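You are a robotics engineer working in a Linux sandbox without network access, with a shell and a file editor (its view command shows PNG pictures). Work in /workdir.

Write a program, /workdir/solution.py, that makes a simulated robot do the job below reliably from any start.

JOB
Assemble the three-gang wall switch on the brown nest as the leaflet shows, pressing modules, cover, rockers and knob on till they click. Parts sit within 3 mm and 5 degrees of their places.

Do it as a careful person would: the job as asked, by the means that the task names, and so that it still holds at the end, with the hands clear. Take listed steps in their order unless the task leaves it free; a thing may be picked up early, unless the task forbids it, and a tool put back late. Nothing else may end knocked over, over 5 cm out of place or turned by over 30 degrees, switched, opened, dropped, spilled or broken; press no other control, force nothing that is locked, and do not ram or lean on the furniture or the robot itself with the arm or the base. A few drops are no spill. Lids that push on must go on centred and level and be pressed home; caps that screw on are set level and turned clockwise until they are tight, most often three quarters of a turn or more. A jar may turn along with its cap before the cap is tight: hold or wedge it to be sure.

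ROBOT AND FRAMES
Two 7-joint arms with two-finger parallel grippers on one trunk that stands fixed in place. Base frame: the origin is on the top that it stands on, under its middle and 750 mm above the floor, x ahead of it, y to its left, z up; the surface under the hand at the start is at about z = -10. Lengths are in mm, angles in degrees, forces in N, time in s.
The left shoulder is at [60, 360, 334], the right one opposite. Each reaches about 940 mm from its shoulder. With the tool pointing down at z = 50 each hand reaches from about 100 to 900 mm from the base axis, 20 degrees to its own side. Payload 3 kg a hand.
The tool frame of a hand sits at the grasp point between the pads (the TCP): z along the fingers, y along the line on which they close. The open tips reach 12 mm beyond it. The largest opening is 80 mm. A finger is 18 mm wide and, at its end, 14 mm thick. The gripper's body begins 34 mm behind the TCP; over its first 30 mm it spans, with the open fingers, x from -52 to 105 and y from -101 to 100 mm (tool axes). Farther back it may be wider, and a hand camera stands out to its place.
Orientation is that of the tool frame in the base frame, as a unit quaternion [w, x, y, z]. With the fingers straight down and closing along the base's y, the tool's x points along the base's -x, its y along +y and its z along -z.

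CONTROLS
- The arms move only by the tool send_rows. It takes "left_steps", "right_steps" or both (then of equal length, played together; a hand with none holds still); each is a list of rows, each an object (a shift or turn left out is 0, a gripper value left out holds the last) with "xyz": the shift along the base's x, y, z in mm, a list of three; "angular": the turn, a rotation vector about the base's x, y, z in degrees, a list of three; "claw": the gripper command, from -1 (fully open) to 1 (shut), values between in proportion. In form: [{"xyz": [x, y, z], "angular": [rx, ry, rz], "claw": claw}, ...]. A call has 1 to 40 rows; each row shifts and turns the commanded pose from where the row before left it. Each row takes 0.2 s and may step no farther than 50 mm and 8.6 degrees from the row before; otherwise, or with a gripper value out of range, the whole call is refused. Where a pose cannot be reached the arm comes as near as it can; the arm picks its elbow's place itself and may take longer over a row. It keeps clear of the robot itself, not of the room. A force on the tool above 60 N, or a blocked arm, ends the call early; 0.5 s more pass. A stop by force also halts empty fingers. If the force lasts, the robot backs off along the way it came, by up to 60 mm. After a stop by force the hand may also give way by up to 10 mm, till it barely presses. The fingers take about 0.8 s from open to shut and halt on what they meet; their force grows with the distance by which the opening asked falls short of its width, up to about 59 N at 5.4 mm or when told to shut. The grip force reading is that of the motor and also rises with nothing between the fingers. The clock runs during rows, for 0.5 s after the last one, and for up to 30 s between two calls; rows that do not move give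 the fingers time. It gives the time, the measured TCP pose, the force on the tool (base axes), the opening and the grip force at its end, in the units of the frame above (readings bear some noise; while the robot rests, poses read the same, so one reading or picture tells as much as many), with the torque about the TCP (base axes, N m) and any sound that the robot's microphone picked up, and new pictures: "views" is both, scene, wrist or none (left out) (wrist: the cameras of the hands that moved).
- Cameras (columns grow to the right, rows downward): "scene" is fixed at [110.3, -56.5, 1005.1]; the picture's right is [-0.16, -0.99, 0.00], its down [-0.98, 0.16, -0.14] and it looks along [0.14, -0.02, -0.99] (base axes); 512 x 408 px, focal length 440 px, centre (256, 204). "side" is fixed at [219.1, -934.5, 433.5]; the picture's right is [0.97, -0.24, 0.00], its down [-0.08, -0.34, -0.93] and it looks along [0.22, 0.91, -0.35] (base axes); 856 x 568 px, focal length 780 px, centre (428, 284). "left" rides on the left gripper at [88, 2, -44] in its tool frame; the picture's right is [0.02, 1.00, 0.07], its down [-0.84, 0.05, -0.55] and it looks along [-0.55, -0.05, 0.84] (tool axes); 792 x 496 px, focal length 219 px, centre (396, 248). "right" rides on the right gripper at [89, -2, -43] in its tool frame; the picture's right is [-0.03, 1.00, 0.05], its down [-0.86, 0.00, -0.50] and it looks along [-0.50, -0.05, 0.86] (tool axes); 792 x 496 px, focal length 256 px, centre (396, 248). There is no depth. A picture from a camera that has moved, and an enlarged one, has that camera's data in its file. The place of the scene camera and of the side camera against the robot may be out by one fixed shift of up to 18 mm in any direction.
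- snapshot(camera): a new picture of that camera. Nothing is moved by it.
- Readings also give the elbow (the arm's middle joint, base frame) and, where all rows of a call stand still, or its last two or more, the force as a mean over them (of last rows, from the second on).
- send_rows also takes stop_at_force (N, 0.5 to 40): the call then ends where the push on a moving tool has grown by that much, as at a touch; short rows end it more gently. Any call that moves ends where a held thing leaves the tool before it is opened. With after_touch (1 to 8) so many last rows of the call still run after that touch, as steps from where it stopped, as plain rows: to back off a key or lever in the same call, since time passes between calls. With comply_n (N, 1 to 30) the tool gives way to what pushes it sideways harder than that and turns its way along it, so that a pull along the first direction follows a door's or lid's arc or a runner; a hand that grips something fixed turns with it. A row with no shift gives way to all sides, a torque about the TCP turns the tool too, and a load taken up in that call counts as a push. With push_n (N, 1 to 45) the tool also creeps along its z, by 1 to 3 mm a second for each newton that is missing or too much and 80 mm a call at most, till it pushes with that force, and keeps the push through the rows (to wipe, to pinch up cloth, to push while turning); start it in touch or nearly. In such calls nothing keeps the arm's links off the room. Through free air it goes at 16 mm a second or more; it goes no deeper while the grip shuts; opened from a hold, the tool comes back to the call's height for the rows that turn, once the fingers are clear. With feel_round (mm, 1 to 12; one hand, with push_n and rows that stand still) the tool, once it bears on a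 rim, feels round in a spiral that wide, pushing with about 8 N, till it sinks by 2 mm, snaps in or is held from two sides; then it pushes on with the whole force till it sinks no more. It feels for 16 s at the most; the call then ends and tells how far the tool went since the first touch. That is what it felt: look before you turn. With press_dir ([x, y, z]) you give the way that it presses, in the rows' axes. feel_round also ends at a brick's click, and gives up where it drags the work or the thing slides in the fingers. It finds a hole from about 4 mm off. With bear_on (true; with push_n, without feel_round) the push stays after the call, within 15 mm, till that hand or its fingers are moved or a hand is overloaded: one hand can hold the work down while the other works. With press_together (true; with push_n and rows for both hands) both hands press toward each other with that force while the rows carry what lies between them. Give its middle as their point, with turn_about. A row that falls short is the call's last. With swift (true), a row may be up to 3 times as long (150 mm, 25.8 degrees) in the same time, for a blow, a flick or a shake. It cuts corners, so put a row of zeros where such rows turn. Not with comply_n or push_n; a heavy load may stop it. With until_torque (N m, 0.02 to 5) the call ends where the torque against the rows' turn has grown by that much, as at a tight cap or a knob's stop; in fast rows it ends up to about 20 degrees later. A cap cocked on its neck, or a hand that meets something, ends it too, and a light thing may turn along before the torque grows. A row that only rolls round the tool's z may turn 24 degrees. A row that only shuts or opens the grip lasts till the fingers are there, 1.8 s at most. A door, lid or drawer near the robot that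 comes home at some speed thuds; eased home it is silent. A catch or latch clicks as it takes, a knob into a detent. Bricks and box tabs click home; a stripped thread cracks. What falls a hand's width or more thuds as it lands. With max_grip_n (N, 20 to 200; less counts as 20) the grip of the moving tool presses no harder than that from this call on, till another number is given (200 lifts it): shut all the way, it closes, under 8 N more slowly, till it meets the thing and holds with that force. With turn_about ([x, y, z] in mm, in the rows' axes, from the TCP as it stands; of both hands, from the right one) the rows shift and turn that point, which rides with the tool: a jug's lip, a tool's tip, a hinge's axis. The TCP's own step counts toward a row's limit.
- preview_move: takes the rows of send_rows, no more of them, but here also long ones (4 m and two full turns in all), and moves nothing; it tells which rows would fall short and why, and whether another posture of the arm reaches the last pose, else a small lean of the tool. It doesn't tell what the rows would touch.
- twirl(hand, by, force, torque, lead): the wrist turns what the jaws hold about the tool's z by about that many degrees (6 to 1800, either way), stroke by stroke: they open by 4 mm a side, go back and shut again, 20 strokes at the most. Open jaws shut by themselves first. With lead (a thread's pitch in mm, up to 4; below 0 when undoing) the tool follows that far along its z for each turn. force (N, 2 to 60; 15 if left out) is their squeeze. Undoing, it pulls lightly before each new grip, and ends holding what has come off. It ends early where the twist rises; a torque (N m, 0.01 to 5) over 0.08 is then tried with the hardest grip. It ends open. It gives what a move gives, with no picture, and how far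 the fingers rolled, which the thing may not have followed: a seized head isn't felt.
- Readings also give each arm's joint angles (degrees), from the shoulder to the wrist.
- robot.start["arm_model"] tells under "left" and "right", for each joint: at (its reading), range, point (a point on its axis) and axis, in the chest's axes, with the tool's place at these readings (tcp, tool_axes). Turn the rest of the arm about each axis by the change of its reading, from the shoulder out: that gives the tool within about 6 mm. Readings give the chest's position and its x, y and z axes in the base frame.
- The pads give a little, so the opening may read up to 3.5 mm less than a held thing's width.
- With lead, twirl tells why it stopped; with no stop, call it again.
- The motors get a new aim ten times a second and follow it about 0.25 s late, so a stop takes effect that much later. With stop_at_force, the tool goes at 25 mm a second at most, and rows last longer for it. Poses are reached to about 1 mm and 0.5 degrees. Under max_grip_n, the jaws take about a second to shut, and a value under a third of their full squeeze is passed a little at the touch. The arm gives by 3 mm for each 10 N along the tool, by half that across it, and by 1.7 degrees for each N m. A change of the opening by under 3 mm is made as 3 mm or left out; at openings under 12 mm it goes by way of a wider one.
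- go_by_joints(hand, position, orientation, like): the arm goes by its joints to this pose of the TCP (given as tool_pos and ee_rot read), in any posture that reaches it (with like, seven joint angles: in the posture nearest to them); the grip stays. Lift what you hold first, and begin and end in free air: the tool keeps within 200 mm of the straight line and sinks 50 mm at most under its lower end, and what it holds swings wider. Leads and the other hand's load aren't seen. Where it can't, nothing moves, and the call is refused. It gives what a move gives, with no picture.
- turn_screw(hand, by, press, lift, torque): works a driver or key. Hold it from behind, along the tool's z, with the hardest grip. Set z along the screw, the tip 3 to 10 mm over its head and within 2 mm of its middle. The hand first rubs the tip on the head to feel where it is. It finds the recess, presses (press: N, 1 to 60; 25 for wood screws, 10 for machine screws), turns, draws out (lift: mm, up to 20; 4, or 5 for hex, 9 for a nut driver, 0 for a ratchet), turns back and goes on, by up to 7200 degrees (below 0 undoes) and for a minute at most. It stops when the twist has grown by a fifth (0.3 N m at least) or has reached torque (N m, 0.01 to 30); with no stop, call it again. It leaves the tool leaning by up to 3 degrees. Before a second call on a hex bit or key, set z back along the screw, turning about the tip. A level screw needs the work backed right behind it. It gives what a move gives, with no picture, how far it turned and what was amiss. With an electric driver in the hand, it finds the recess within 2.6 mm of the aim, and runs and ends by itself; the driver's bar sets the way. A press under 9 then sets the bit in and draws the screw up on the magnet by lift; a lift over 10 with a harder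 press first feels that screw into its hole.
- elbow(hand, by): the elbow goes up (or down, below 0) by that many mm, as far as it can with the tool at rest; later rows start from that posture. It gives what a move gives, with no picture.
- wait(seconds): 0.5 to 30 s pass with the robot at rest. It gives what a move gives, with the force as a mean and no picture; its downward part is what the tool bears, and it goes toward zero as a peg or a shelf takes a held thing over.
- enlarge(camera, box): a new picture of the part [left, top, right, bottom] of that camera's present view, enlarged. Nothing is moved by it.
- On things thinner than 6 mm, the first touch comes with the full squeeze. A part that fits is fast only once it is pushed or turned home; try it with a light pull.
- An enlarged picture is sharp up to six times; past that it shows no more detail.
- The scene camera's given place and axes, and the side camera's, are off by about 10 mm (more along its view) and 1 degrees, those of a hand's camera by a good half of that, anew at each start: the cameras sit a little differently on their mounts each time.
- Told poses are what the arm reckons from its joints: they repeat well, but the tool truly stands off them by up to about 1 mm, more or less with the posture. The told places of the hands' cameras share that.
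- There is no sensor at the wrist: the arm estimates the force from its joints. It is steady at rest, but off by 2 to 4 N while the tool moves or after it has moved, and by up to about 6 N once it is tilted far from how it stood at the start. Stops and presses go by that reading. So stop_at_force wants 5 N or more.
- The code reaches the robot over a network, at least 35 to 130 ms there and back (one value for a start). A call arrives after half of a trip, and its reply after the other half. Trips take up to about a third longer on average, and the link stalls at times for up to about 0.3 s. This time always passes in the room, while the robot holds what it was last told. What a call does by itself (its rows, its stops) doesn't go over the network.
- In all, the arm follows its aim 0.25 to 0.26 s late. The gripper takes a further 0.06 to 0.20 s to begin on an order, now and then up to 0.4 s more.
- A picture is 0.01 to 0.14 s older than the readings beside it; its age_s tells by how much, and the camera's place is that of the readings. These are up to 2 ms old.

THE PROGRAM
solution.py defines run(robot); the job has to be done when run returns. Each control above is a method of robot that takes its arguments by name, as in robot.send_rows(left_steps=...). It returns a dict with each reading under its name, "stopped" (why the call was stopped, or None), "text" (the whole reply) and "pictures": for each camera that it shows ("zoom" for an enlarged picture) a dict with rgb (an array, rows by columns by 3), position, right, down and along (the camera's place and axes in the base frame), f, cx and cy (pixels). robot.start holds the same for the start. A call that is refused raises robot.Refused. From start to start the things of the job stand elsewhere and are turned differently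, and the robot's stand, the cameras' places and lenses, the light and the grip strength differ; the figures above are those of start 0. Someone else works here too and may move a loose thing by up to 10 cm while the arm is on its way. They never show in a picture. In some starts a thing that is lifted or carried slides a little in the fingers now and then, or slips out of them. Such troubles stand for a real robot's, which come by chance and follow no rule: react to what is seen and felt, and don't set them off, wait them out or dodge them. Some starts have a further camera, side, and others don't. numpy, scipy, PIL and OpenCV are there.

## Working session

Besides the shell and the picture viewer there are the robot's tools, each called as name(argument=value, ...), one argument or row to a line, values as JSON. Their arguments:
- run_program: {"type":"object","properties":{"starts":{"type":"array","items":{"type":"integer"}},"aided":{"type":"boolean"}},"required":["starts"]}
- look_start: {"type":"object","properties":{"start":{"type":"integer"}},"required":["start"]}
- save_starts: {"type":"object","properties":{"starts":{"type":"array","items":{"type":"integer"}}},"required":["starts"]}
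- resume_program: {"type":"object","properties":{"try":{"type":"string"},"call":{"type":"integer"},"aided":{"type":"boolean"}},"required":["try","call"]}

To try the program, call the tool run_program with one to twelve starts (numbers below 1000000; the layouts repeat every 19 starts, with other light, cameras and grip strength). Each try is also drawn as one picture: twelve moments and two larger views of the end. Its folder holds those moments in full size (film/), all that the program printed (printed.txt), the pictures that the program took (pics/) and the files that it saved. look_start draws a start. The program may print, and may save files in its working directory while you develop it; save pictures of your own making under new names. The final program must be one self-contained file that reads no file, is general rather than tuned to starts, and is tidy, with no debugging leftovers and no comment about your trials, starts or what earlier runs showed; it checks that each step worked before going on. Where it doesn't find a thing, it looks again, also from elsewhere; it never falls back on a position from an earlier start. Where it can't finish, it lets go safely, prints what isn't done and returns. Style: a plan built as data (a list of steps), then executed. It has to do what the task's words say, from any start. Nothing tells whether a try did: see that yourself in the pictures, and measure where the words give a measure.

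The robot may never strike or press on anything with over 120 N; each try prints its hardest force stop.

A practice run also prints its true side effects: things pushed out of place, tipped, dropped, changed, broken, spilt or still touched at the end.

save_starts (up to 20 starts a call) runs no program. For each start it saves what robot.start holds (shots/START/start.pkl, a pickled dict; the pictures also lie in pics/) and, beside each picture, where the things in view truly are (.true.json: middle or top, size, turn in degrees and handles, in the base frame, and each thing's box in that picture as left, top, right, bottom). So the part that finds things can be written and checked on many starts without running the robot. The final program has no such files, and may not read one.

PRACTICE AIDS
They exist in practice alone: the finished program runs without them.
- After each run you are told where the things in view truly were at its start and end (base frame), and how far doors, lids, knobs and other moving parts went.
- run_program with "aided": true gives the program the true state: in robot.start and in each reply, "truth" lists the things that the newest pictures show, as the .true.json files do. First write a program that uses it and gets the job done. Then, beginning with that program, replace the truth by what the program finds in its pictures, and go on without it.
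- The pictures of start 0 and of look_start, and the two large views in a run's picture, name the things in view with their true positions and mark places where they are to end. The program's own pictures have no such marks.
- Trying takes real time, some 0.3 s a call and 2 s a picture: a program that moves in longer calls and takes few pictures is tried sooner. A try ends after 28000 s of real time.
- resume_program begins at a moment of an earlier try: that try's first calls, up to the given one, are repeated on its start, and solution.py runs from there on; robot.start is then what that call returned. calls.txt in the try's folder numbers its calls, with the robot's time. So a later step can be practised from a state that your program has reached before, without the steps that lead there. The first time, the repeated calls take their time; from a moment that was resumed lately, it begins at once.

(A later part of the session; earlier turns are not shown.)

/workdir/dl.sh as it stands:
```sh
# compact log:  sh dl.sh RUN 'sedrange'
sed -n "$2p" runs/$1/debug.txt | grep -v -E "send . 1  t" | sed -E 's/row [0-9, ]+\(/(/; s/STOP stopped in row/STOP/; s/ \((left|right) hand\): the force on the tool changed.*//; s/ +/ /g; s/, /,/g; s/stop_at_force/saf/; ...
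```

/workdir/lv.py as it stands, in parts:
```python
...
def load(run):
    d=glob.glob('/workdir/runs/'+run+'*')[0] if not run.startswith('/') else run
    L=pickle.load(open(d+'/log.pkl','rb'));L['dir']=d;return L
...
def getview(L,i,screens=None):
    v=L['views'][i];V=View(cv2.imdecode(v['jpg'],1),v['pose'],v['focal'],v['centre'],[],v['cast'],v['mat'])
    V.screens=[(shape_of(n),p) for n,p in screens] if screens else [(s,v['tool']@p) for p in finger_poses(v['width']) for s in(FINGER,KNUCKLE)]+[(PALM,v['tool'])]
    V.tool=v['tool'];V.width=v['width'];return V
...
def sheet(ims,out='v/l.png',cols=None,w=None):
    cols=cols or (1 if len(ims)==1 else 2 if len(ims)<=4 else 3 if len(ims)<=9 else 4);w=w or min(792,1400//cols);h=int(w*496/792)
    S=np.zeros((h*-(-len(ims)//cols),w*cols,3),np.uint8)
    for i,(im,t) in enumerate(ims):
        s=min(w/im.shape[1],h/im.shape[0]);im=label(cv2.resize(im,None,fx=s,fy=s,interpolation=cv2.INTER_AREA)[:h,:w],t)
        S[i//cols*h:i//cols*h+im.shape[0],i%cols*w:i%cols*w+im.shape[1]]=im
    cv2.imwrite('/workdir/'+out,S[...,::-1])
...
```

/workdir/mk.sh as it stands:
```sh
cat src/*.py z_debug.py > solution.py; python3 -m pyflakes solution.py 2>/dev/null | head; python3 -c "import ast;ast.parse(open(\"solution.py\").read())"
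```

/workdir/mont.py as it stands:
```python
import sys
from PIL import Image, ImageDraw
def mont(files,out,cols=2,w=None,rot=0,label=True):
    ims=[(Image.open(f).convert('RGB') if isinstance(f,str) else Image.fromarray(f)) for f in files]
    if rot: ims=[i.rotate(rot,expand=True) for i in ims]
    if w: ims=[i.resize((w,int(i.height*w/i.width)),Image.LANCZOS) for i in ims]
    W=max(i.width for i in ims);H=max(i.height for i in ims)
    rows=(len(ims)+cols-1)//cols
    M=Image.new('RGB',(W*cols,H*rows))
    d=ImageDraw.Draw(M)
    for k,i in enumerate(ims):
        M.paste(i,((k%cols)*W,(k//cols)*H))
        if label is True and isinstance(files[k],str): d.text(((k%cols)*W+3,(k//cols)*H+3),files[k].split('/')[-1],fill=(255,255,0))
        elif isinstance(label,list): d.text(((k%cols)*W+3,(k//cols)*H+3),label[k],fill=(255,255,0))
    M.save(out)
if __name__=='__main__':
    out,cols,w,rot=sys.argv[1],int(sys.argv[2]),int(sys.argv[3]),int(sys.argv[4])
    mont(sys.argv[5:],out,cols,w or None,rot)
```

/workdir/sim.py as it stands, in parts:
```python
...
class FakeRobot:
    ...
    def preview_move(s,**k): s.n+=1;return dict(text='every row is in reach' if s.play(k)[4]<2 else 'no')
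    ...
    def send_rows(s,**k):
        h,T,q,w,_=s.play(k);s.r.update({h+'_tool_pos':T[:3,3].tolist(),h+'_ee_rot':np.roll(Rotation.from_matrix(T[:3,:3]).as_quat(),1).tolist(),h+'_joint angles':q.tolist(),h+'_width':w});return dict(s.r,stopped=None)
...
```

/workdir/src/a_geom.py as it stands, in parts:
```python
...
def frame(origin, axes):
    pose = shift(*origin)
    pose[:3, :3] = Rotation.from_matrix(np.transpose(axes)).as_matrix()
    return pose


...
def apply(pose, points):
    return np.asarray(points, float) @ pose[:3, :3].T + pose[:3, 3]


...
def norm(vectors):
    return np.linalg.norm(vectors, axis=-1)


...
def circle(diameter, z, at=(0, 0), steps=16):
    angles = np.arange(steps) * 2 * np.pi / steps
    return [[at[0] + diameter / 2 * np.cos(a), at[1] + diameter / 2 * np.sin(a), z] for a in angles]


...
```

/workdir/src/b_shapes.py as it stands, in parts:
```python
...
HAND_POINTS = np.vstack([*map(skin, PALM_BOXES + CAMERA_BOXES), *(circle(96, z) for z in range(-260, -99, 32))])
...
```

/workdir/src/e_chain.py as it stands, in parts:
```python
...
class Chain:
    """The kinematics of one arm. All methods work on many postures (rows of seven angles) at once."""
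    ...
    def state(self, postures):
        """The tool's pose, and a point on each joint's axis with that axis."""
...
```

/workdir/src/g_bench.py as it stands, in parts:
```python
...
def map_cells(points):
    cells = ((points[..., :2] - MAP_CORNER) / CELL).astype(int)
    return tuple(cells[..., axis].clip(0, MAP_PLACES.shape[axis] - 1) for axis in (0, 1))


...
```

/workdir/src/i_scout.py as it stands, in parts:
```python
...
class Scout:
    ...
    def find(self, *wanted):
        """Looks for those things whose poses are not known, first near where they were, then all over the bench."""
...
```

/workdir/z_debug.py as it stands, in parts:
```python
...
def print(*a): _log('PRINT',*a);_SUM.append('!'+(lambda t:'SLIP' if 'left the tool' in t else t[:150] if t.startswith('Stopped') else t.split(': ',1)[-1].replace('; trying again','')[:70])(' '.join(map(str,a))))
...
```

```bash
cd /workdir && awk '($1>=506&&$1<=517)||($1>=611&&$1<=617)||($1>=768&&$1<=773)' runs/046_start40/debug.txt | grep -v "judge\|send . 1 " | sed -E 's/ +/ /g; s/, /,/g' | cut -c1-150; grep -n thud runs/046_start40/debug.txt | cut -c1-200; python3 lv.py 046_start40 v76 v84 v85 v87 v102 v103 v106 v123 v124
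```

```text
 506 fit#206 v76 cover frame q0.92 [-2.1 0.3 2.7 2.6 1.8 -0.3 0. ]
 509 send r 17 {'stop_at_force': 9} t565 [389.4,-259.5,54.7] F [1.8,3.8,2.5] w 16.7 q [ 48 40 -4 128 -44 89 -11] 
 510 send r 2 t566 [389.4,-259.6,54.6] F [1.8,3.7,2.4] w 22.7 
 512 send r 16 {'stop_at_force': 10} t570 [389.5,-185.8,65.6] F [0.8,2.3,2.0] w 22.7 q [ 51 42 -1 118 -40 97 -13] 
 513 send r 5 t572 [388.8,-186.2,155.9] F [1.3,4.4,-0.2] w 22.7 
 514 go_b r 0 t574 [373.2,-229.0,138.9] F [0.4,1.3,2.0] w 22.7 q [ 14 16 17 132 -18 84 -4] 
 515 go_b r 0 t576 [414.4,-272.0,160.6] F [0.4,2.4,1.9] w 22.7 q [-22 3 34 141 4 65 9] 
 515 send r 2 t577 [415.2,-272.5,161.1] F [-0.3,0.4,1.8] w 22.7 
 611 send r 5 t674 [396.8,-195.5,150.8] F [1.6,4.6,0.2] w 23.0 
 613 go_b r 0 t677 [340.4,-187.5,139.9] F [0.7,2.0,0.0] w 23.0 q [102 4 -54 151 -36 63 -26] 
 613 send r 2 t678 [340.2,-188.4,140.8] F [1.6,1.9,0.0] w 23.0 
 768 send r 5 t805 [333.0,-194.2,155.4] F [0.8,4.3,0.5] w 22.7 
 769 go_b r 0 t807 [396.5,-236.6,160.4] F [-0.2,1.3,2.0] w 22.7 q [ 65 1 -39 144 -13 63 -16] 
 770 send r 2 t808 [396.5,-236.4,161.5] F [0.1,0.9,1.0] w 22.7 
131: 134     go_b r 0  t139 [418.4, -174.1, 127.2] F [0.8, -0.9, 1.5] w 3.9 q [  15   17   12  129   -2   71 -105] thud STOP stopped (right hand): the held thing left the tool; the commanded pose is n
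568: 720     go_b r 0  t752 [397.0, -446.4, 370.8] F [-0.2, 0.3, 2.5] w 23.0 q [-14 -17   2 129  -5  98 -11] thud 
637: 902     go_b r 0  t902 [249.6, -620.3, 379.5] F [0.9, 0.3, -1.1] w 22.7 q [-56 -44   2 151   1  73 -10] thud 
```

View /workdir/v/l.png

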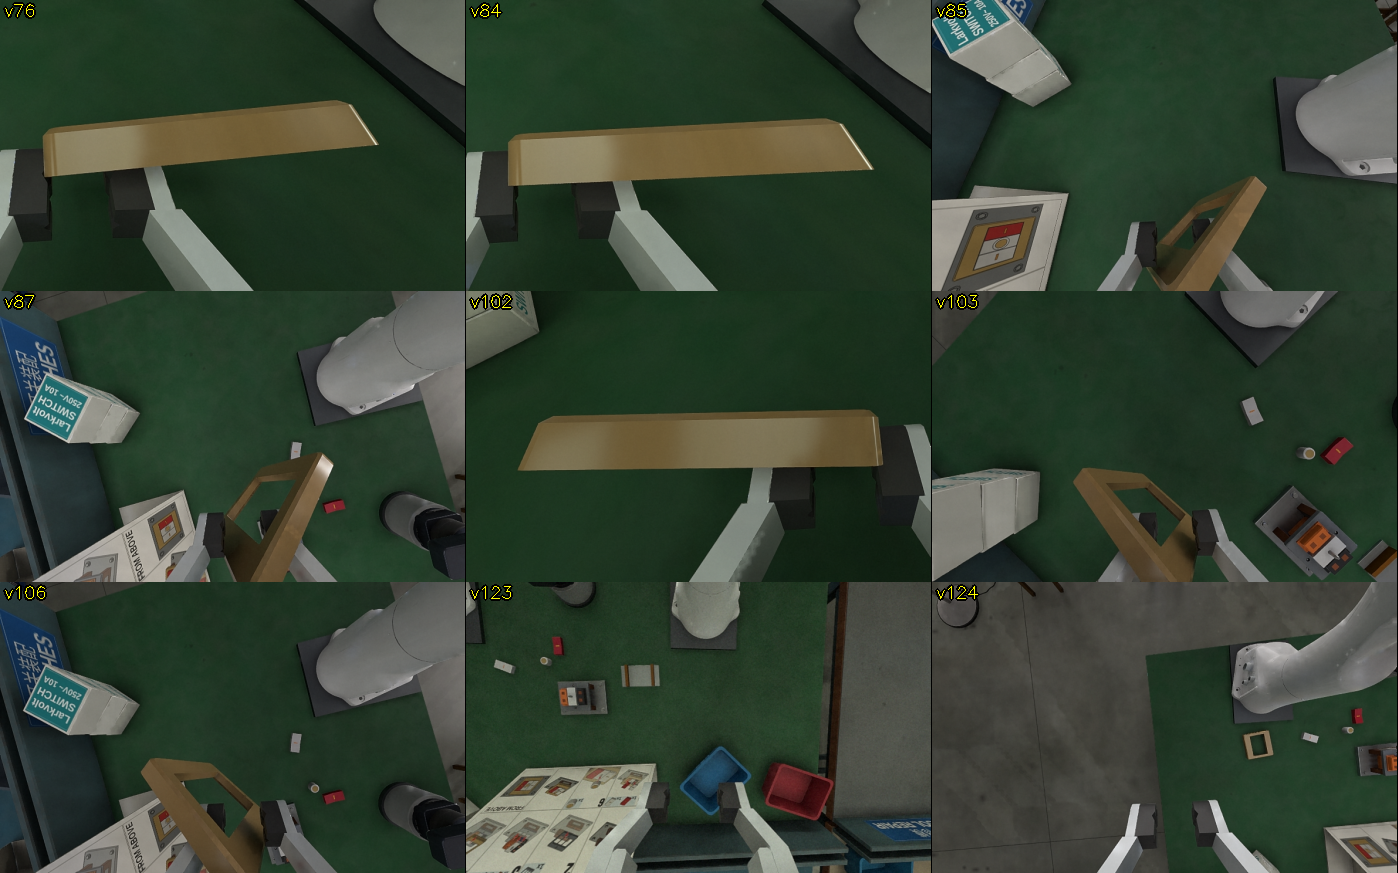

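```bash
cd /workdir && sh dl.sh 046_start45 '/MOVE heater module left/,/it is not where/' 230 | grep -v "genexpr" | cut -c1-230 | head -60; echo; sh dl.sh 046_start48 '/MOVE light module left/,/no way to carry/' 230 | grep -v "genexpr" | cut -c1-230
```

```text
 253 MOVE heater left seat cost 3.4 w46 take [ 349.6 -369.1 14.2] yaw-90 tilt-24 put [ 323.5 -141.4 41.5] yaw-96 tilt63
 254 l 2 t278 [350.7,-369.0,51.5] F [-0.2,1.0,0.9] w 51.4 
 256 l 2 t280 [348.7,-368.4,38.6] F [0.4,0.1,1.1] w 51.4 
 257 l 7 saf: 7 t282 [350.1,-369.7,13.8] F [0.1,0.5,2.8] w 51.4 
 259 l 2 t284 [350.1,-369.7,13.8] F [0.3,0.4,2.3] w 45.4 
 261 l 3 t286 [349.9,-368.7,48.9] F [-0.2,0.4,-1.0] w 45.4 
 262 go_b l 0 t287 [336.2,-356.6,111.0] F [-0.2,0.0,0.1] w 45.4 q [ 62 47 7 88 8 27 -34] 
 262 REFUSED go_by_joints was refused: it found no way there; nothing moved
 263 l 6 t288 [319.4,-335.6,170.4] F [0.7,-0.7,-0.8] w 45.4 
 264 go_b l 0 t290 [304.0,-305.6,225.1] F [-1.1,0.1,0.1] w 45.4 q [ 64 28 6 100 6 39 -34] 
 265 go_b l 0 t291 [286.9,-266.2,274.4] F [-0.4,-1.3,-0.6] w 45.4 q [ 66 18 4 106 5 45 -35] 
 266 go_b l 0 t292 [268.6,-221.3,316.9] F [-0.6,-0.4,-0.8] w 45.4 q [ 66 9 4 112 3 52 -34] 
 267 go_b l 0 t293 [251.1,-170.1,352.5] F [0.0,-0.7,-0.9] w 45.4 q [ 65 -1 4 118 2 58 -35] 
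 268 go_b l 0 t294 [232.9,-115.5,379.9] F [-0.5,-0.3,-0.9] w 45.4 q [ 65 -10 5 124 2 64 -36] 
 269 go_b l 0 t295 [215.3,-58.7,398.9] F [0.2,-1.3,-1.1] w 45.4 q [ 68 -20 2 130 1 70 -36] 
 270 go_b l 0 t296 [225.1,-97.1,368.8] F [-1.1,1.0,-1.2] w 45.4 q [ 68 -1 7 112 -12 87 -30] 
 270 REFUSED go_by_joints was refused: it found no way there; nothing moved
 270 REFUSED go_by_joints was refused: it found no way there; nothing moved
 272 l 3 t299 [233.3,-114.5,353.3] F [-0.1,1.5,-1.6] w 45.4 
 272 REFUSED go_by_joints was refused: it found no way there; nothing moved
 273 l 3 t300 [242.9,-131.1,336.9] F [-0.3,1.4,-1.8] w 45.4 
 274 go_b l 0 t302 [274.5,-150.2,304.5] F [-1.3,1.4,-1.9] w 45.4 q [ 54 36 31 78 -36 121 -20] 
 274 REFUSED go_by_joints was refused: it found no way there; nothing moved
 275 REFUSED go_by_joints was refused: it found no way there; nothing moved
 276 l 3 t304 [297.5,-150.9,286.1] F [-2.0,1.2,-1.9] w 45.4 
 276 REFUSED go_by_joints was refused: it found no way there; nothing moved
 278 l 4 t306 [322.7,-141.1,265.4] F [-2.3,1.2,-2.7] w 45.4 
 278 preview left hand would fall short: (row 2: the arm would meet the other arm; short by 28.0 mm and 0.0 degrees; another posture of the arm reaches the last pose)
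 279 l 6 t308 [322.5,-140.7,345.8] F [-0.7,1.4,-4.4] w 45.4 
 279 REFUSED go_by_joints was refused: it found no way there; nothing moved
 281 l 6 t310 [321.0,-148.1,273.5] F [-1.3,2.3,-1.9] w 45.4 
 281 REFUSED go_by_joints was refused: it found no way there; nothing moved
 282 l 6 t311 [320.9,-148.2,273.6] F [-1.3,2.3,-1.9] w 45.4 
 282 NOSWING left [ 46 59 61 50 -63 152 -16] [ 49 59 40 63 -47 132 -12]
 282 NOGO left [ 323.5 -141.1 40.9] yaw-96 tilt63
 282 PRINT heater: there is no way to carry it; trying again
 284 l 5 t313 [320.7,-148.0,289.0] F [-0.9,1.1,-3.8] w 45.4 
 286 l 7 t315 [320.9,-148.0,398.4] F [-1.5,0.5,-3.5] w 45.4 
 286 REFUSED go_by_joints was refused: it found no way there; nothing moved
 287 l 6 t317 [289.5,-172.3,416.4] F [-0.3,2.5,-2.8] w 45.4 
 287 NOSWING left [ 53 64 72 37 -87 161 -30] [ 70 -20 0 130 0 70 -36] [ 63 57 6 81 12 21 -35]
 287 NOGO left [ 349.7 -369.7 13.8] yaw-90 tilt-24
 288 l 5 t318 [289.6,-172.2,416.3] F [-0.4,2.6,-2.8] w 45.4 
 294 l 40 saf: 9 t327 [289.2,-171.8,336.3] F [-0.5,1.6,-1.4] w 45.4 q [ 44 66 79 57 -80 152 -15] 
 301 l 40 saf: 9 t335 [289.4,-171.8,312.1] F [-2.1,1.5,-1.5] w 45.4 q [ 43 67 79 60 -78 150 -12] 
 306 l 40 saf: 9 t344 [289.4,-171.8,312.1] F [-2.0,1.3,-1.6] w 45.4 q [ 43 67 79 60 -78 150 -12] 
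 312 l 40 saf: 9 t352 [289.4,-171.8,312.1] F [-1.9,1.3,-1.6] w 45.4 q [ 43 67 79 60 -78 150 -12] 
 319 l 40 saf: 9 t361 [289.4,-171.8,312.1] F [-1.9,1.3,-1.5] w 45.4 q [ 43 67 79 60 -78 150 -12] 
 319 l 2 saf: 9 t362 [289.4,-171.8,312.1] F [-2.0,1.4,-1.5] w 45.4 
 320 l 2 t363 [289.4,-171.8,312.1] F [-2.0,1.3,-1.4] w 51.4 thud 
 321 l 2 t364 [289.2,-171.8,342.7] F [-1.0,0.8,-3.3] w 51.4 
 322 l 3 t366 [289.5,-171.9,378.2] F [-1.6,1.9,-3.8] w 51.4 
 322 REFUSED go_by_joints was refused: it found no way there; nothing moved
 322 REFUSED go_by_joints was refused: it found no way there; nothing moved
 322 go_b l 0 t367 [262.3,-183.9,372.6] F [-1.2,1.5,-1.8] w 51.4 q [ 53 57 64 52 -71 150 -24] 
 322 REFUSED go_by_joints was refused: it found no way there; nothing moved
 322 REFUSED go_by_joints was refused: it found no way there; nothing moved
 323 l 2 t368 [262.4,-183.9,372.4] F [-0.9,1.5,-1.9] w 51.4 
 323 REFUSED go_by_joints was refused: it found no way there; nothing moved
 323 l 3 t369 [261.5,-184.9,372.3] F [-0.9,1.3,-2.2] w 51.4 

 255 MOVE light left seat cost 3.3 w46 take [299.4 38.4 8.7] yaw-225 tilt-12 put [ 313.2 -109.8 35.9] yaw-92 tilt75
 256 l 2 t268 [299.3,38.5,47.3] F [0.0,-0.1,0.2] w 52.0 
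 257 PRINT light: it is not where it was; trying again
 258 l 2 t269 [300.2,38.5,47.3] F [-1.9,0.5,0.7] w 55.0 
 258 l 2 t270 [300.0,39.2,67.5] F [-0.6,-0.2,-0.2] w 55.0 
 259 go_b l 0 t272 [290.7,34.9,79.8] F [-1.0,1.0,-1.3] w 55.0 q [ 56 12 0 146 -5 38 -135] 
 259 go_b l 0 t273 [283.7,30.3,97.4] F [0.0,-0.5,0.4] w 55.0 q [ 73 11 -15 144 -7 45 -100] 
 260 go_b l 0 t275 [278.2,25.1,119.0] F [-0.2,1.7,1.5] w 55.0 q [ 82 10 -20 141 -11 52 -62] 
 261 go_b l 0 t277 [272.4,20.8,144.1] F [-0.5,0.8,-1.3] w 55.0 q [ 91 8 -26 139 -16 60 -25] 
 261 l 2 t278 [272.9,21.1,144.2] F [-1.0,1.1,-0.8] w 55.0 
 264 recognise light v54 0.50 fit#143 q0.58 [308.7 31. 2.7] yaw-230.7 tilt180.0 d [-0.1 -0.2 -0.1]
 269 recognise light v54 0.50 fit#174 q0.59 [308.8 30.9 2.3] yaw-50.6 tilt179.6 d [-0. 0. 0.]
 272 recognise light v55 0.00
 275 recognise light v55 0.00
 277 recognise light v56 0.00
 280 recognise light v56 0.00
 286 go_b l 0 t293 [395.2,157.0,205.0] F [-1.1,0.4,1.1] w 55.0 q [ 57 -5 -22 142 -12 63 -21] 
 286 go_b l 0 t295 [436.3,338.4,270.6] F [-1.6,-1.8,0.3] w 55.0 q [ 17 -18 -12 145 -7 66 -18] 
 287 go_b l 0 t297 [379.0,510.6,331.4] F [0.1,-0.5,0.8] w 55.0 q [-20 -31 -5 148 -3 70 -14] 
 288 go_b l 0 t299 [249.5,620.2,380.4] F [0.0,1.5,1.0] w 55.0 q [-56 -44 2 150 1 73 -10] 
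 289 l 2 t300 [249.9,619.8,379.9] F [-0.9,-0.1,1.8] w 55.0 
 289 go_b r 0 t301 [390.0,-504.0,350.1] F [1.8,-1.1,1.4] w 31.2 q [-30 -29 14 144 -14 75 -40] 
 290 go_b r 0 t303 [461.8,-290.5,317.5] F [-0.8,-2.3,0.1] w 31.2 q [ -2 -14 25 137 -30 76 -70] 
 291 go_b r 0 t305 [451.1,-127.1,182.2] F [0.2,-1.4,1.4] w 31.2 q [ 10 9 33 134 -45 66 -135] 
 292 go_b r 0 t307 [307.2,31.9,47.2] F [0.4,-0.9,-0.5] w 31.2 q [ 22 33 41 130 -60 56 -200] 
 293 r 2 t308 [308.2,32.3,48.3] F [0.4,-1.5,-0.3] w 31.2 
 293 MOVE light right DETOUR cost 12.3 w46 take [307.8 32.1 9.8] yaw-51 tilt-27 put [ 302.6 -212.6 8.2] yaw-45 tilt50
 293 r 2 t310 [308.1,32.3,48.3] F [0.6,-1.1,-0.5] w 51.2 
 295 r 2 t311 [308.1,30.9,37.6] F [-0.1,-1.6,1.2] w 51.2 
 296 r 7 saf: 7 t315 [307.9,31.4,10.6] F [-0.6,-0.3,0.4] w 51.2 
 297 r 2 t316 [307.9,31.4,10.5] F [-0.5,-0.5,0.4] w 45.2 
 300 r 9 t319 [307.3,31.4,154.5] F [0.4,-2.0,0.1] w 45.2 q [ 0 23 66 133 -50 65 -209] 
 301 go_b r 0 t320 [312.2,-27.9,132.8] F [-0.5,-0.4,1.2] w 45.2 q [ -1 19 60 136 -38 64 -181] 
 302 go_b r 0 t322 [308.8,-79.4,118.2] F [0.0,-3.7,0.8] w 45.2 q [ -2 17 54 140 -26 64 -152] 
 304 go_b r 0 t324 [293.5,-153.6,107.4] F [1.1,-2.2,1.4] w 45.2 q [ -5 12 43 146 -3 64 -94] 
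 305 go_b r 0 t326 [286.0,-192.1,112.6] F [2.9,-1.3,1.9] w 45.2 q [ -9 6 33 152 20 64 -38] 
 307 go_b r 0 t328 [303.3,-213.2,125.1] F [3.0,0.0,1.6] w 45.2 q [-14 0 24 158 44 64 19] 
 308 r 4 t329 [302.7,-213.5,45.5] F [2.5,0.7,0.7] w 45.2 
 308 fit#182 v58 light q0.84 [ 0.2 0.1 -0.2 -0. -1.2 0.1 0. ]
 312 r 19 saf: 9 t334 [302.7,-213.0,8.6] F [1.2,1.6,3.4] w 45.2 q [-12 27 22 152 45 44 12] STOP stopped in
 312 r 2 t335 [302.8,-213.1,8.6] F [1.6,1.1,3.1] w 51.2 
 313 r 2 t336 [302.6,-213.0,38.4] F [3.0,-0.1,1.4] w 51.2 
 313 r 2 t337 [302.8,-213.1,56.2] F [2.9,-1.9,0.4] w 51.2 
 314 go_b r 0 t339 [385.4,-442.3,201.9] F [0.6,-0.3,0.4] w 51.2 q [-34 -14 12 153 23 62 2] 
 315 go_b r 0 t341 [250.1,-620.1,379.7] F [0.6,-1.6,2.6] w 51.2 q [-56 -43 1 150 1 73 -10] 
 315 r 2 t342 [250.3,-619.8,380.8] F [0.4,-1.4,1.8] w 51.2 
 316 go_b l 0 t343 [423.9,479.5,361.0] F [-1.3,0.7,1.4] w 55.0 q [-22 -29 8 143 -8 69 18] 
 317 go_b l 0 t345 [481.1,208.6,325.2] F [-0.8,1.9,0.3] w 55.0 q [ 10 -14 16 134 -16 66 45] 
 318 go_b l 0 t348 [454.1,-32.5,200.0] F [-0.6,1.4,1.4] w 55.0 q [ 39 10 7 127 -14 40 39] 
 318 go_b l 0 t349 [294.5,-203.8,47.4] F [-0.5,1.7,0.7] w 55.0 q [ 70 35 -3 120 -12 14 33] 
 319 l 2 t351 [294.0,-205.3,46.3] F [0.0,1.6,1.8] w 55.0 
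 319 MOVE light left seat cost 3.4 w46 take [ 294.4 -204.5 8.7] yaw-45 tilt-12 put [ 313.2 -109.8 35.9] yaw-92 tilt75
 320 l 2 t352 [294.0,-205.3,46.2] F [-0.7,0.0,-0.2] w 52.0 
 322 l 2 t353 [297.2,-206.5,32.6] F [-0.6,-0.2,2.2] w 52.0 
 323 l 7 saf: 7 t357 [296.6,-206.8,7.3] F [0.3,-0.8,1.6] w 52.0 
 325 l 2 t359 [296.2,-205.7,7.3] F [-0.2,-0.6,1.8] w 46.0 
 328 l 13 t362 [297.6,-205.7,237.6] F [-1.2,-0.1,0.4] w 46.0 q [ 66 13 2 120 -8 36 28] 
 328 REFUSED go_by_joints was refused: it found no way there; nothing moved
 328 REFUSED go_by_joints was refused: it found no way there; nothing moved
 329 go_b l 0 t364 [283.4,-212.4,231.3] F [0.0,-0.1,0.9] w 46.0 q [ 67 17 4 111 -12 52 20] 
 329 REFUSED go_by_joints was refused: it found no way there; nothing moved
 329 REFUSED go_by_joints was refused: it found no way there; nothing moved
 330 l 2 t364 [283.5,-212.4,231.4] F [0.0,0.0,1.1] w 46.0 
 330 REFUSED go_by_joints was refused: it found no way there; nothing moved
 331 l 3 t365 [283.5,-212.4,231.4] F [0.1,0.1,1.0] w 46.0 
 331 NOSWING left [ 67 13 1 120 -7 36 28] [ 57 51 35 48 -55 160 -29]
 332 l 5 t366 [283.5,-212.4,231.4] F [0.0,0.1,1.0] w 46.0 
 332 NOSWING left [ 67 12 4 106 -11 62 18] [ 55 51 33 56 -47 153 -21]
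 332 NOGO left [ 313.2 -109.6 36.4] yaw-92 tilt75
 332 PRINT light: there is no way to carry it; trying again
```

```bash
cd /workdir && awk '$1>=245&&$1<=253' runs/046_start45/debug.txt | grep "go_b r" | tail -1 | cut -c1-160; grep -h "other arm" runs/04*/debug.txt | cut -c1-130 | sed -E 's/^ *[0-9]+ //' | sort | uniq -c | sort -rn | head -5; cat > t1.py <<'E'
from dev import *
S=pickle.load(open('shots/0/start.pkl','rb'))
ch={s:Chain(S['arm_model'][s],frame(S['chest position'],S['chest axes'])) for s in('left','right')}
qr=np.array([[-56,-44,2,150,1,73,-10.]])
T,P,A=ch['right'].state(qr);print('right',P[0].round(),T[0,:3,3].round())
for q in ([47,59,50,57,-55,142,-14],[43,67,79,60,-78,150,-12],[67,17,4,111,-12,52,20]):
    T,P,A=ch['left'].state(np.array([q],float));print(P[0,3:].round().tolist(),T[0,:3,3].round())
    H=apply(T[0],HAND_POINTS);d=norm(H[:,:2]-[60,-360]);print('  hand nearest',H[d.argmin()].round(),d.min().round())
E
python3 t1.py
```

```text
 246     go_b r 0  t263 [250.2, -619.4, 379.6] F [0.1, -0.8, 0.0] w 31.2 q [-56 -43   2 150   1  73 -10]  
      1   preview left hand would fall short: row 2, 3, 4, 5, 6, 7, 8 (row 2: the arm would meet the other arm; short by 28.0 mm and 
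right [[  60. -360.  334.]
 [  60. -360.  334.]
 [ -63. -178.  561.]
 [ -27. -225.  619.]
 [ 200. -545.  592.]
 [ 200. -545.  592.]
 [ 251. -619.  487.]] [ 251. -621.  387.]
[[217.0, 99.0, 451.0], [287.0, -287.0, 442.0], [287.0, -287.0, 442.0], [316.0, -233.0, 318.0]] [ 326. -144.  273.]
  hand nearest [ 251. -369.  389.] 192.0
[[222.0, 98.0, 443.0], [220.0, -291.0, 495.0], [220.0, -291.0, 495.0], [258.0, -254.0, 367.0]] [ 286. -174.  314.]
  hand nearest [ 168. -369.  448.] 108.0
[[122.0, 200.0, 612.0], [235.0, -135.0, 441.0], [235.0, -135.0, 441.0], [268.0, -217.0, 335.0]] [ 281. -213.  236.]
  hand nearest [ 190. -283.  321.] 151.0
```

```bash
cd /workdir && awk '$0 ~ /36[3-6]\.[0-9] ?s|t=36[3-6]/' runs/046_start48/calls.txt | cut -c1-200 | head; head -3 runs/046_start48/calls.txt | cut -c1-200; grep -n "30[5-7]\.[0-9]" runs/046_start45/calls.txt | cut -c1-120 | head
```

```text
295 363.5 s go_by_joints
296 364.3 s send_rows
297 365.1 s send_rows
298 366.0 s send_rows
299 366.8 s send_rows
1 1.6 s send_rows
2 3.1 s send_rows
3 6.1 s send_rows
264:264 305.6 s send_rows
265:265 305.6 s preview_move
266:266 307.5 s send_rows
```

```bash
cd /workdir && cat > solution.py <<'E'
def run(robot):
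    s=robot.start
    print(s['left_tool_pos'],s['left_joint angles'],s['left_elbow'],s['right_joint angles'],s['right_elbow'])
    print(s['text'][:330])
    for d in ([0,0,30],[0,0,-30],[30,0,0],[-30,0,0],[0,30,0],[0,-30,0]):
        t=robot.preview_move(left_steps=[{'xyz':d}]*4)['text']
        print(d,t[t.find('(')+1:][:70])
E
```

```text
(no output)
```

resume_program(
  try="046_start48",
  call=298,
  aided=true,
)

```text
start 48: the program ran to its end; ended at 366 s after 6 calls; force stops 0; side effects: ms light is still touched; picture: runs/047_start48/film.png
truly, at the start (base frame, mm): grid frame middle [261.0, 87.0, 8.0], turned -92.0 degrees; heater switch module middle [406.0, -258.0, 4.0], turned -28.0 degrees; dimmer module middle [288.0, -179.0, 4.0], turned 41.0 degrees; light switch module middle [241.0, -71.0, 4.0], turned 96.0 degrees; cover frame middle [168.0, 20.0, -1.0], turned -130.0 degrees; white rocker middle [366.0, -421.0, -2.0], turned 62.0 degrees; red rocker middle [290.0, -350.0, -2.0], turned -8.0 degrees; dimmer knob middle [121.0, -151.0, 0.0], turned -142.0 degrees; boxed wall switch middle [642.0, -512.0, 90.0], turned -148.0 degrees; switch leaflet middle [568.0, -142.0, 132.0], turned -96.0 degrees; boxed wall switch middle [643.0, -514.0, 51.0], turned -151.0 degrees; boxed wall switch middle [644.0, -515.0, 13.0], turned -154.0 degrees; switch bench bin middle [600.0, 278.0, 24.0], turned -89.0 degrees; strip leaflet middle [946.0, -131.0, 132.0], turned 81.0 degrees
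truly, at the end (base frame, mm): grid frame middle [313.0, -85.0, 29.0], turned -92.0 degrees; heater switch module middle [406.0, -258.0, 4.0], turned -28.0 degrees; dimmer module middle [314.0, -85.0, 32.0], turned 87.0 degrees; light switch module middle [288.0, -219.0, 226.0], turned 87.0 degrees; cover frame middle [168.0, 20.0, -1.0], turned -130.0 degrees; white rocker middle [366.0, -421.0, -2.0], turned 62.0 degrees; red rocker middle [290.0, -350.0, -2.0], turned -8.0 degrees; dimmer knob middle [121.0, -151.0, 0.0], turned -142.0 degrees; switch leaflet middle [568.0, -142.0, 132.0], turned -96.0 degrees
[283.3, -212.3, 231.2] [67.4, 17.3, 3.4, 111.3, -12.7, 51.4, 20.6] [122.0, 199.0, 610.8] [-55.6, -43.7, 1.7, 150.5, 0.8, 72.9, -9.7] [-27.9, -227.9, 620.1]
clock: 365.8
left_tool_pos: [283.3, -212.3, 231.2]
left_ee_rot: [0.056, 0.483, 0.872, 0.054]
left_ft_force: [-1.3, 0.1, 0.7]
left_torque: [0.09, -0.15, -0.07]
left_width: 46.0
left_finger_force: 26.7
left_joint angles: [67.4, 17.3, 3.4, 111.3, -12.7, 51.4, 20.6]
left_elbow: [122.0, 199.0, 610.8]
left hand out of reach, approache
[0, 0, 30] row 1: the arm would meet the other arm; short by 30.0 mm and 0.0 degr
[0, 0, -30] every row is in reach
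[30, 0, 0] every row is in reach
[-30, 0, 0] row 1: the arm would meet the other arm; short by 30.0 mm and 0.0 degr
[0, 30, 0] every row is in reach
[0, -30, 0] row 1: the arm would meet the other arm; short by 30.0 mm and 0.0 degr
```

```bash
cd /workdir && cat > solution.py <<'E'
import re,numpy as np
def run(robot):
    p=np.array(robot.start['left_tool_pos'])
    def probe(via,d):
        rows=[{'xyz':[40,40,0]},{'xyz':list(np.array(via,float)-p-[40,40,0])}]+[{'xyz':d}]*38
        t=robot.preview_move(left_steps=rows)['text']
        m=re.search(r'\(row (\d+): ([^;]*)',t)
        print(via,d,(np.array(via)+(int(m[1])-2.5)*np.array(d),m[2][-12:]) if m else 'free')
    for via in ([200,-60,230],[280,-60,230],[340,-60,230],[400,-60,230],[280,-60,330],[280,-60,430],[280,-60,160],[200,-60,100]): probe(via,[0,-10,0])
    r=robot.send_rows(right_steps=[{'xyz':[14,-21,0]}]*6+[{}]);print(r['right_joint angles'],r['right_elbow'])
    for via in ([200,-60,230],[280,-60,230],[280,-60,330]): probe(via,[0,-10,0])
E
```

```text
(no output)
```

resume_program(
  try="046_start48",
  call=298,
  aided=true,
)

```text
start 48: the program ran to its end; ended at 368 s after 12 calls; force stops 0; side effects: ms light is still touched; picture: runs/048_start48/film.png
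truly, at the start (base frame, mm): grid frame middle [261.0, 87.0, 8.0], turned -92.0 degrees; heater switch module middle [406.0, -258.0, 4.0], turned -28.0 degrees; dimmer module middle [288.0, -179.0, 4.0], turned 41.0 degrees; light switch module middle [241.0, -71.0, 4.0], turned 96.0 degrees; cover frame middle [168.0, 20.0, -1.0], turned -130.0 degrees; white rocker middle [366.0, -421.0, -2.0], turned 62.0 degrees; red rocker middle [290.0, -350.0, -2.0], turned -8.0 degrees; dimmer knob middle [121.0, -151.0, 0.0], turned -142.0 degrees; boxed wall switch middle [642.0, -512.0, 90.0], turned -148.0 degrees; switch leaflet middle [568.0, -142.0, 132.0], turned -96.0 degrees; boxed wall switch middle [643.0, -514.0, 51.0], turned -151.0 degrees; boxed wall switch middle [644.0, -515.0, 13.0], turned -154.0 degrees; switch bench bin middle [600.0, 278.0, 24.0], turned -89.0 degrees; strip leaflet middle [946.0, -131.0, 132.0], turned 81.0 degrees
truly, at the end (base frame, mm): grid frame middle [313.0, -85.0, 29.0], turned -92.0 degrees; heater switch module middle [406.0, -258.0, 4.0], turned -28.0 degrees; dimmer module middle [314.0, -85.0, 32.0], turned 87.0 degrees; light switch module middle [288.0, -219.0, 226.0], turned 87.0 degrees; cover frame middle [168.0, 20.0, -1.0], turned -130.0 degrees; white rocker middle [366.0, -421.0, -2.0], turned 62.0 degrees; red rocker middle [290.0, -350.0, -2.0], turned -8.0 degrees; dimmer knob middle [121.0, -151.0, 0.0], turned -142.0 degrees; switch leaflet middle [568.0, -142.0, 132.0], turned -96.0 degrees
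[200, -60, 230] [0, -10, 0] (array([ 200., -175.,  230.]), 'he other arm')
[280, -60, 230] [0, -10, 0] (array([ 280., -215.,  230.]), 'he other arm')
[340, -60, 230] [0, -10, 0] (array([ 340., -385.,  230.]), 'he other arm')
[400, -60, 230] [0, -10, 0] (array([ 400., -375.,  230.]), 'is stretched')
[280, -60, 330] [0, -10, 0] (array([ 280., -225.,  330.]), 'he other arm')
[280, -60, 430] [0, -10, 0] (array([ 280., -335.,  430.]), 'he other arm')
[280, -60, 160] [0, -10, 0] (array([ 280., -285.,  160.]), 'he other arm')
[200, -60, 100] [0, -10, 0] (array([ 200., -195.,  100.]), 'he other arm')
[-55.2, -14.9, 0.7, 127.8, -0.3, 66.9, -9.5] [60.0, -358.1, 660.8]
[200, -60, 230] [0, -10, 0] (array([ 200., -185.,  230.]), 'he other arm')
[280, -60, 230] [0, -10, 0] (array([ 280., -215.,  230.]), 'he other arm')
[280, -60, 330] [0, -10, 0] (array([ 280., -225.,  330.]), 'he other arm')
```

```bash
cd /workdir && sh mk.sh; grep "FOUND dimm\|NOGO" runs/046_start52/debug.txt | cut -c1-120 | head -5; cat > t1.py <<'E'
from lv import *
ims=[]
for run in ('046_start52','044_start14'):
    L=load(run);g=L['ground'].astype(np.float32)-L['table']
    im=np.repeat((g*6).clip(0,255).astype(np.uint8)[...,None],3,2).copy()
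    for p in [(365,-656),(528,-678),(294,-297),(159,-398),(162,-645)]:
        c=map_cells(np.array(p,float));cv2.circle(im,(int(c[1]),int(c[0])),5,(255,0,0),-1)
    ims.append((im[::-1,::-1],run))
L=load('046_start52')
ks=[i for i,v in enumerate(L['views']) if v['focal']<400 and v['tool'][1,3]<-400 and v['tool'][2,3]>300];print(ks)
ims+=[(getview(L,k).rgb,'v%d'%k) for k in ks[:1]+ks[-1:]]
sheet(ims)
E
python3 t1.py
```

```text
 123 FOUND dimmer module [ 256.6 -101.    15.2] yaw84.0 tilt0.0
[8, 43, 76]
```

View /workdir/v/l.png

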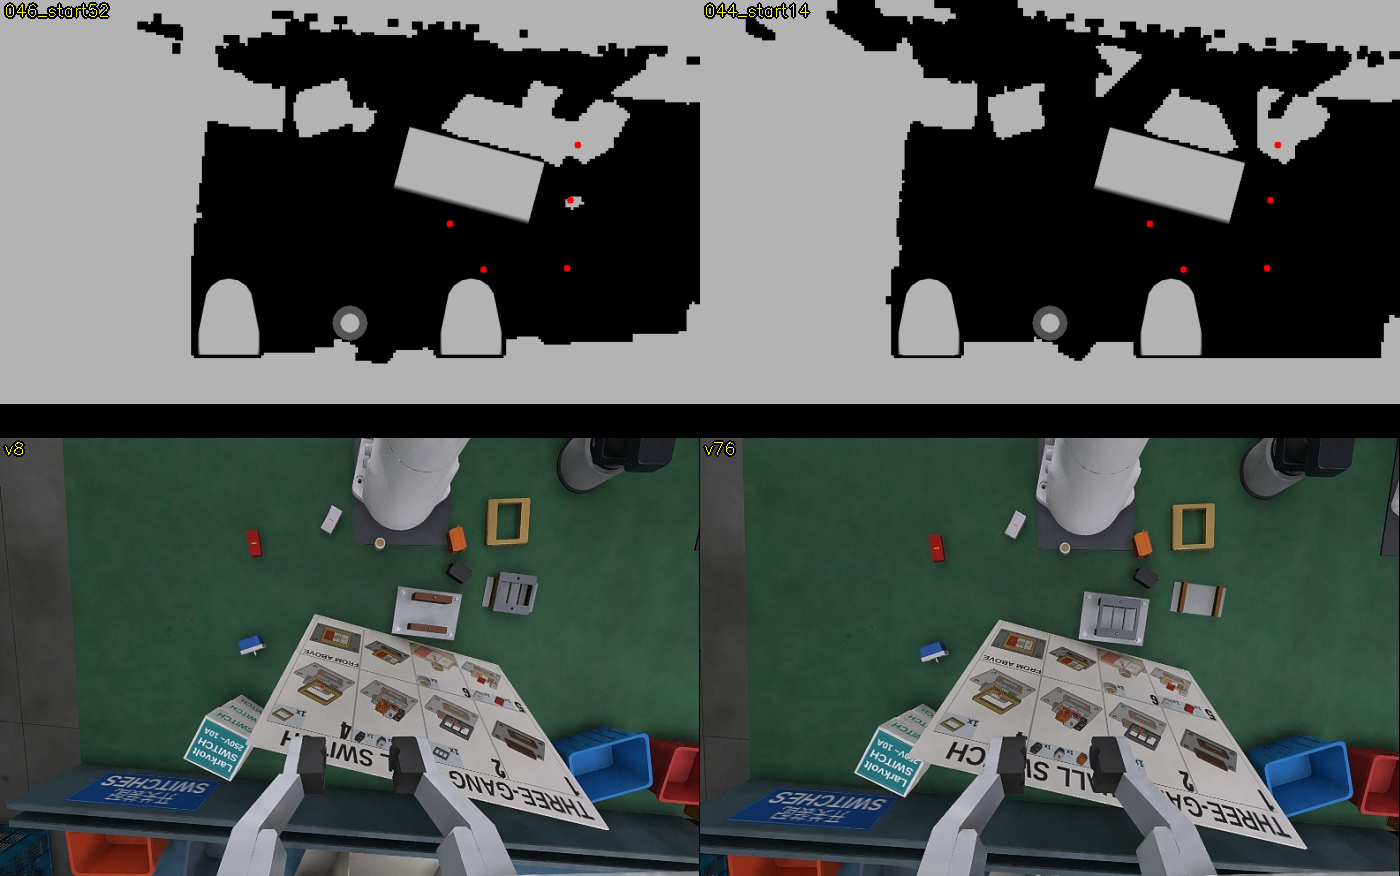

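```bash
cd /workdir && awk '$1<=123' runs/046_start52/debug.txt | grep -E "recognise (dimmer|grid)|go_b" | grep -v " 0.00$" | cut -c1-130 | tail -22; ls runs/046_start52; cat col_collect.py | head -30
```

```text
  76     go_b r 0  t67 [336.8, -134.8, 246.4] F [0.5, 0.2, -0.3] w 30.0 q [ 69 -11 -40 141  16  77  20]  
  77     go_b r 0  t69 [311.8, -108.6, 150.4] F [1.3, -0.7, -0.2] w 30.0 q [127  -4 -90 148  16  58  26]  
  81   judge recognise dimmer module v34 0.52 fit#89 q0.67 [ 256.6 -101.    15.2] yaw84.0 tilt0.0 d [ 1.1 -1.7 -0.3]
  88     go_b r 0  t76 [358.2, -22.7, 259.7] F [-1.4, -0.6, -2.4] w 30.0 q [ 83   0 -41 128  16  73  36]  
  89     go_b r 0  t79 [351.6, 54.6, 359.2] F [2.0, -1.9, -1.7] w 30.0 q [ 12   5  36 109  19  88  44]  
  95     go_b r 0  t83 [361.5, -30.5, 398.9] F [-1.0, -0.5, 0.8] w 30.0 q [ 46 -20   1 130   0  70  44]  
  95     go_b r 0  t85 [443.2, -202.2, 398.7] F [0.3, 1.0, -0.8] w 30.0 q [ 22 -26   0 135   0  71  30]  
  96     go_b r 0  t87 [442.1, -379.9, 396.4] F [-1.0, -0.3, 0.0] w 30.0 q [ -5 -32   2 140   1  72  17]  
  97     go_b r 0  t88 [368.9, -526.5, 389.9] F [-0.5, -1.2, -0.5] w 30.0 q [-30 -38   2 145   1  72   3]  
  98     go_b r 0  t90 [250.3, -620.4, 379.7] F [0.4, -0.2, 1.2] w 30.0 q [-56 -43   2 150   1  73 -10]  
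  99     go_b l 0  t93 [480.3, 538.0, 345.2] F [-0.8, -0.9, -0.7] w 29.6 q [ -4  -8 -16 123  -7  79   7]  
 100     go_b l 0  t95 [576.5, 423.0, 265.4] F [0.4, 0.6, 0.2] w 29.6 q [  2  12  -9 110  -1  80   6]  
 100     go_b l 0  t96 [614.7, 275.7, 150.5] F [0.0, -0.6, -0.1] w 29.6 q [11 33 -4 97  6 80  5]  
 108     go_b l 0  t102 [577.6, 422.8, 251.2] F [-0.2, -2.3, -2.6] w 29.6 q [ -6  14  -2 111   5  78   0]  
 109     go_b l 0  t103 [486.4, 535.5, 324.5] F [1.0, -1.4, -1.3] w 29.6 q [-24  -6   0 124   4  76  -3]  
 110     go_b l 0  t105 [250.0, 619.9, 380.6] F [1.0, -0.1, -1.0] w 29.6 q [-56 -44   2 150   1  73 -10]  
 111     go_b r 0  t108 [382.9, -433.0, 364.9] F [1.0, 0.3, -1.3] w 30.0 q [-18 -20   8 133  -3  97 -11]  
 116     go_b r 0  t112 [403.9, -331.5, 305.6] F [-0.6, -3.0, -0.8] w 30.0 q [ 16 -14 -11 136  -2  88  -9]  
 117     go_b r 0  t114 [382.3, -229.1, 242.6] F [0.8, -1.5, -1.5] w 30.0 q [ 49  -8 -29 139   0  80  -6]  
 118     go_b r 0  t116 [330.0, -149.1, 187.4] F [1.1, -1.2, -1.1] w 30.0 q [ 89  -4 -53 143   1  72  -3]  
 119     go_b r 0  t118 [270.0, -93.1, 150.0] F [1.1, -1.2, -0.8] w 30.0 q [126   3 -74 146   3  63  -1]  
 122   judge recognise grid frame v46 0.62 fit#137 q0.70 [ 251.9 -121.6    9.5] yaw-96.1 tilt0.0 d [ 0.3 -1.1 -0. ]
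calls.txt
debug.txt
film
film.png
log.pkl
pics
printed.txt
solution.py
from lv import *
import os
def one(d):
    try: L=pickle.load(open(d,'rb'))
    except Exception: return []
    if not isinstance(L,dict): return []
    out=[];done=set()
    for k,f in sorted(enumerate(L.get('fits',[])),key=lambda e:-e[1]['q']):
        n=f['name']
        if n not in TH or f['q']<(0.6 if n in('nest','grid frame') else 0.72) or (n,f['view']) in done: continue
        done.add((n,f['view']))
        try: V,sh,f=getfit(L,k)
        except Exception: continue
        if V.mat is None: continue
        pose=f['pose'];corners,cam=V.project(apply(pose,sh.points)),V.pose[:3,3]
        px=lattice(*np.linspace(corners.min(0),corners.max(0),24).T).reshape(-1,2)
        dep,so=sh.cast(apply(inv(pose),cam),V.rays(px)@inv(pose)[:3,:3].T);ok=np.isfinite(dep)&V.contains(px)
        ok[ok]=~V.hidden(cam+V.rays(px[ok])*dep[ok,None],[s for s in V.screens if s[0] is not sh])
        c,r=(px[ok]+.5).astype(int).T
        if ok.sum()>30: out.append(dict(run=d.split('/')[3],fit=k,name=n,q=f['q'],rgb=V.smooth[r,c],col=np.array([s.colour for s in sh.solids])[so[ok]],cast=V.cast,mat=V.mat,side=L['views'][f['view']]['side']))
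    return out
if __name__=='__main__':
    from multiprocessing import Pool
    D={}
    for d in sorted([d for d in glob.glob('/workdir/runs/*/log.pkl') if os.path.exists(d.replace('log.pkl','debug.txt'))],key=os.path.getsize): D[d.split('/')[3][4:]]=d
    R=sum(Pool(2).map(one,list(D.values())),[]);pickle.dump(R,open('/workdir/v/col.pkl','wb'));print(len(R),sorted(D))
```

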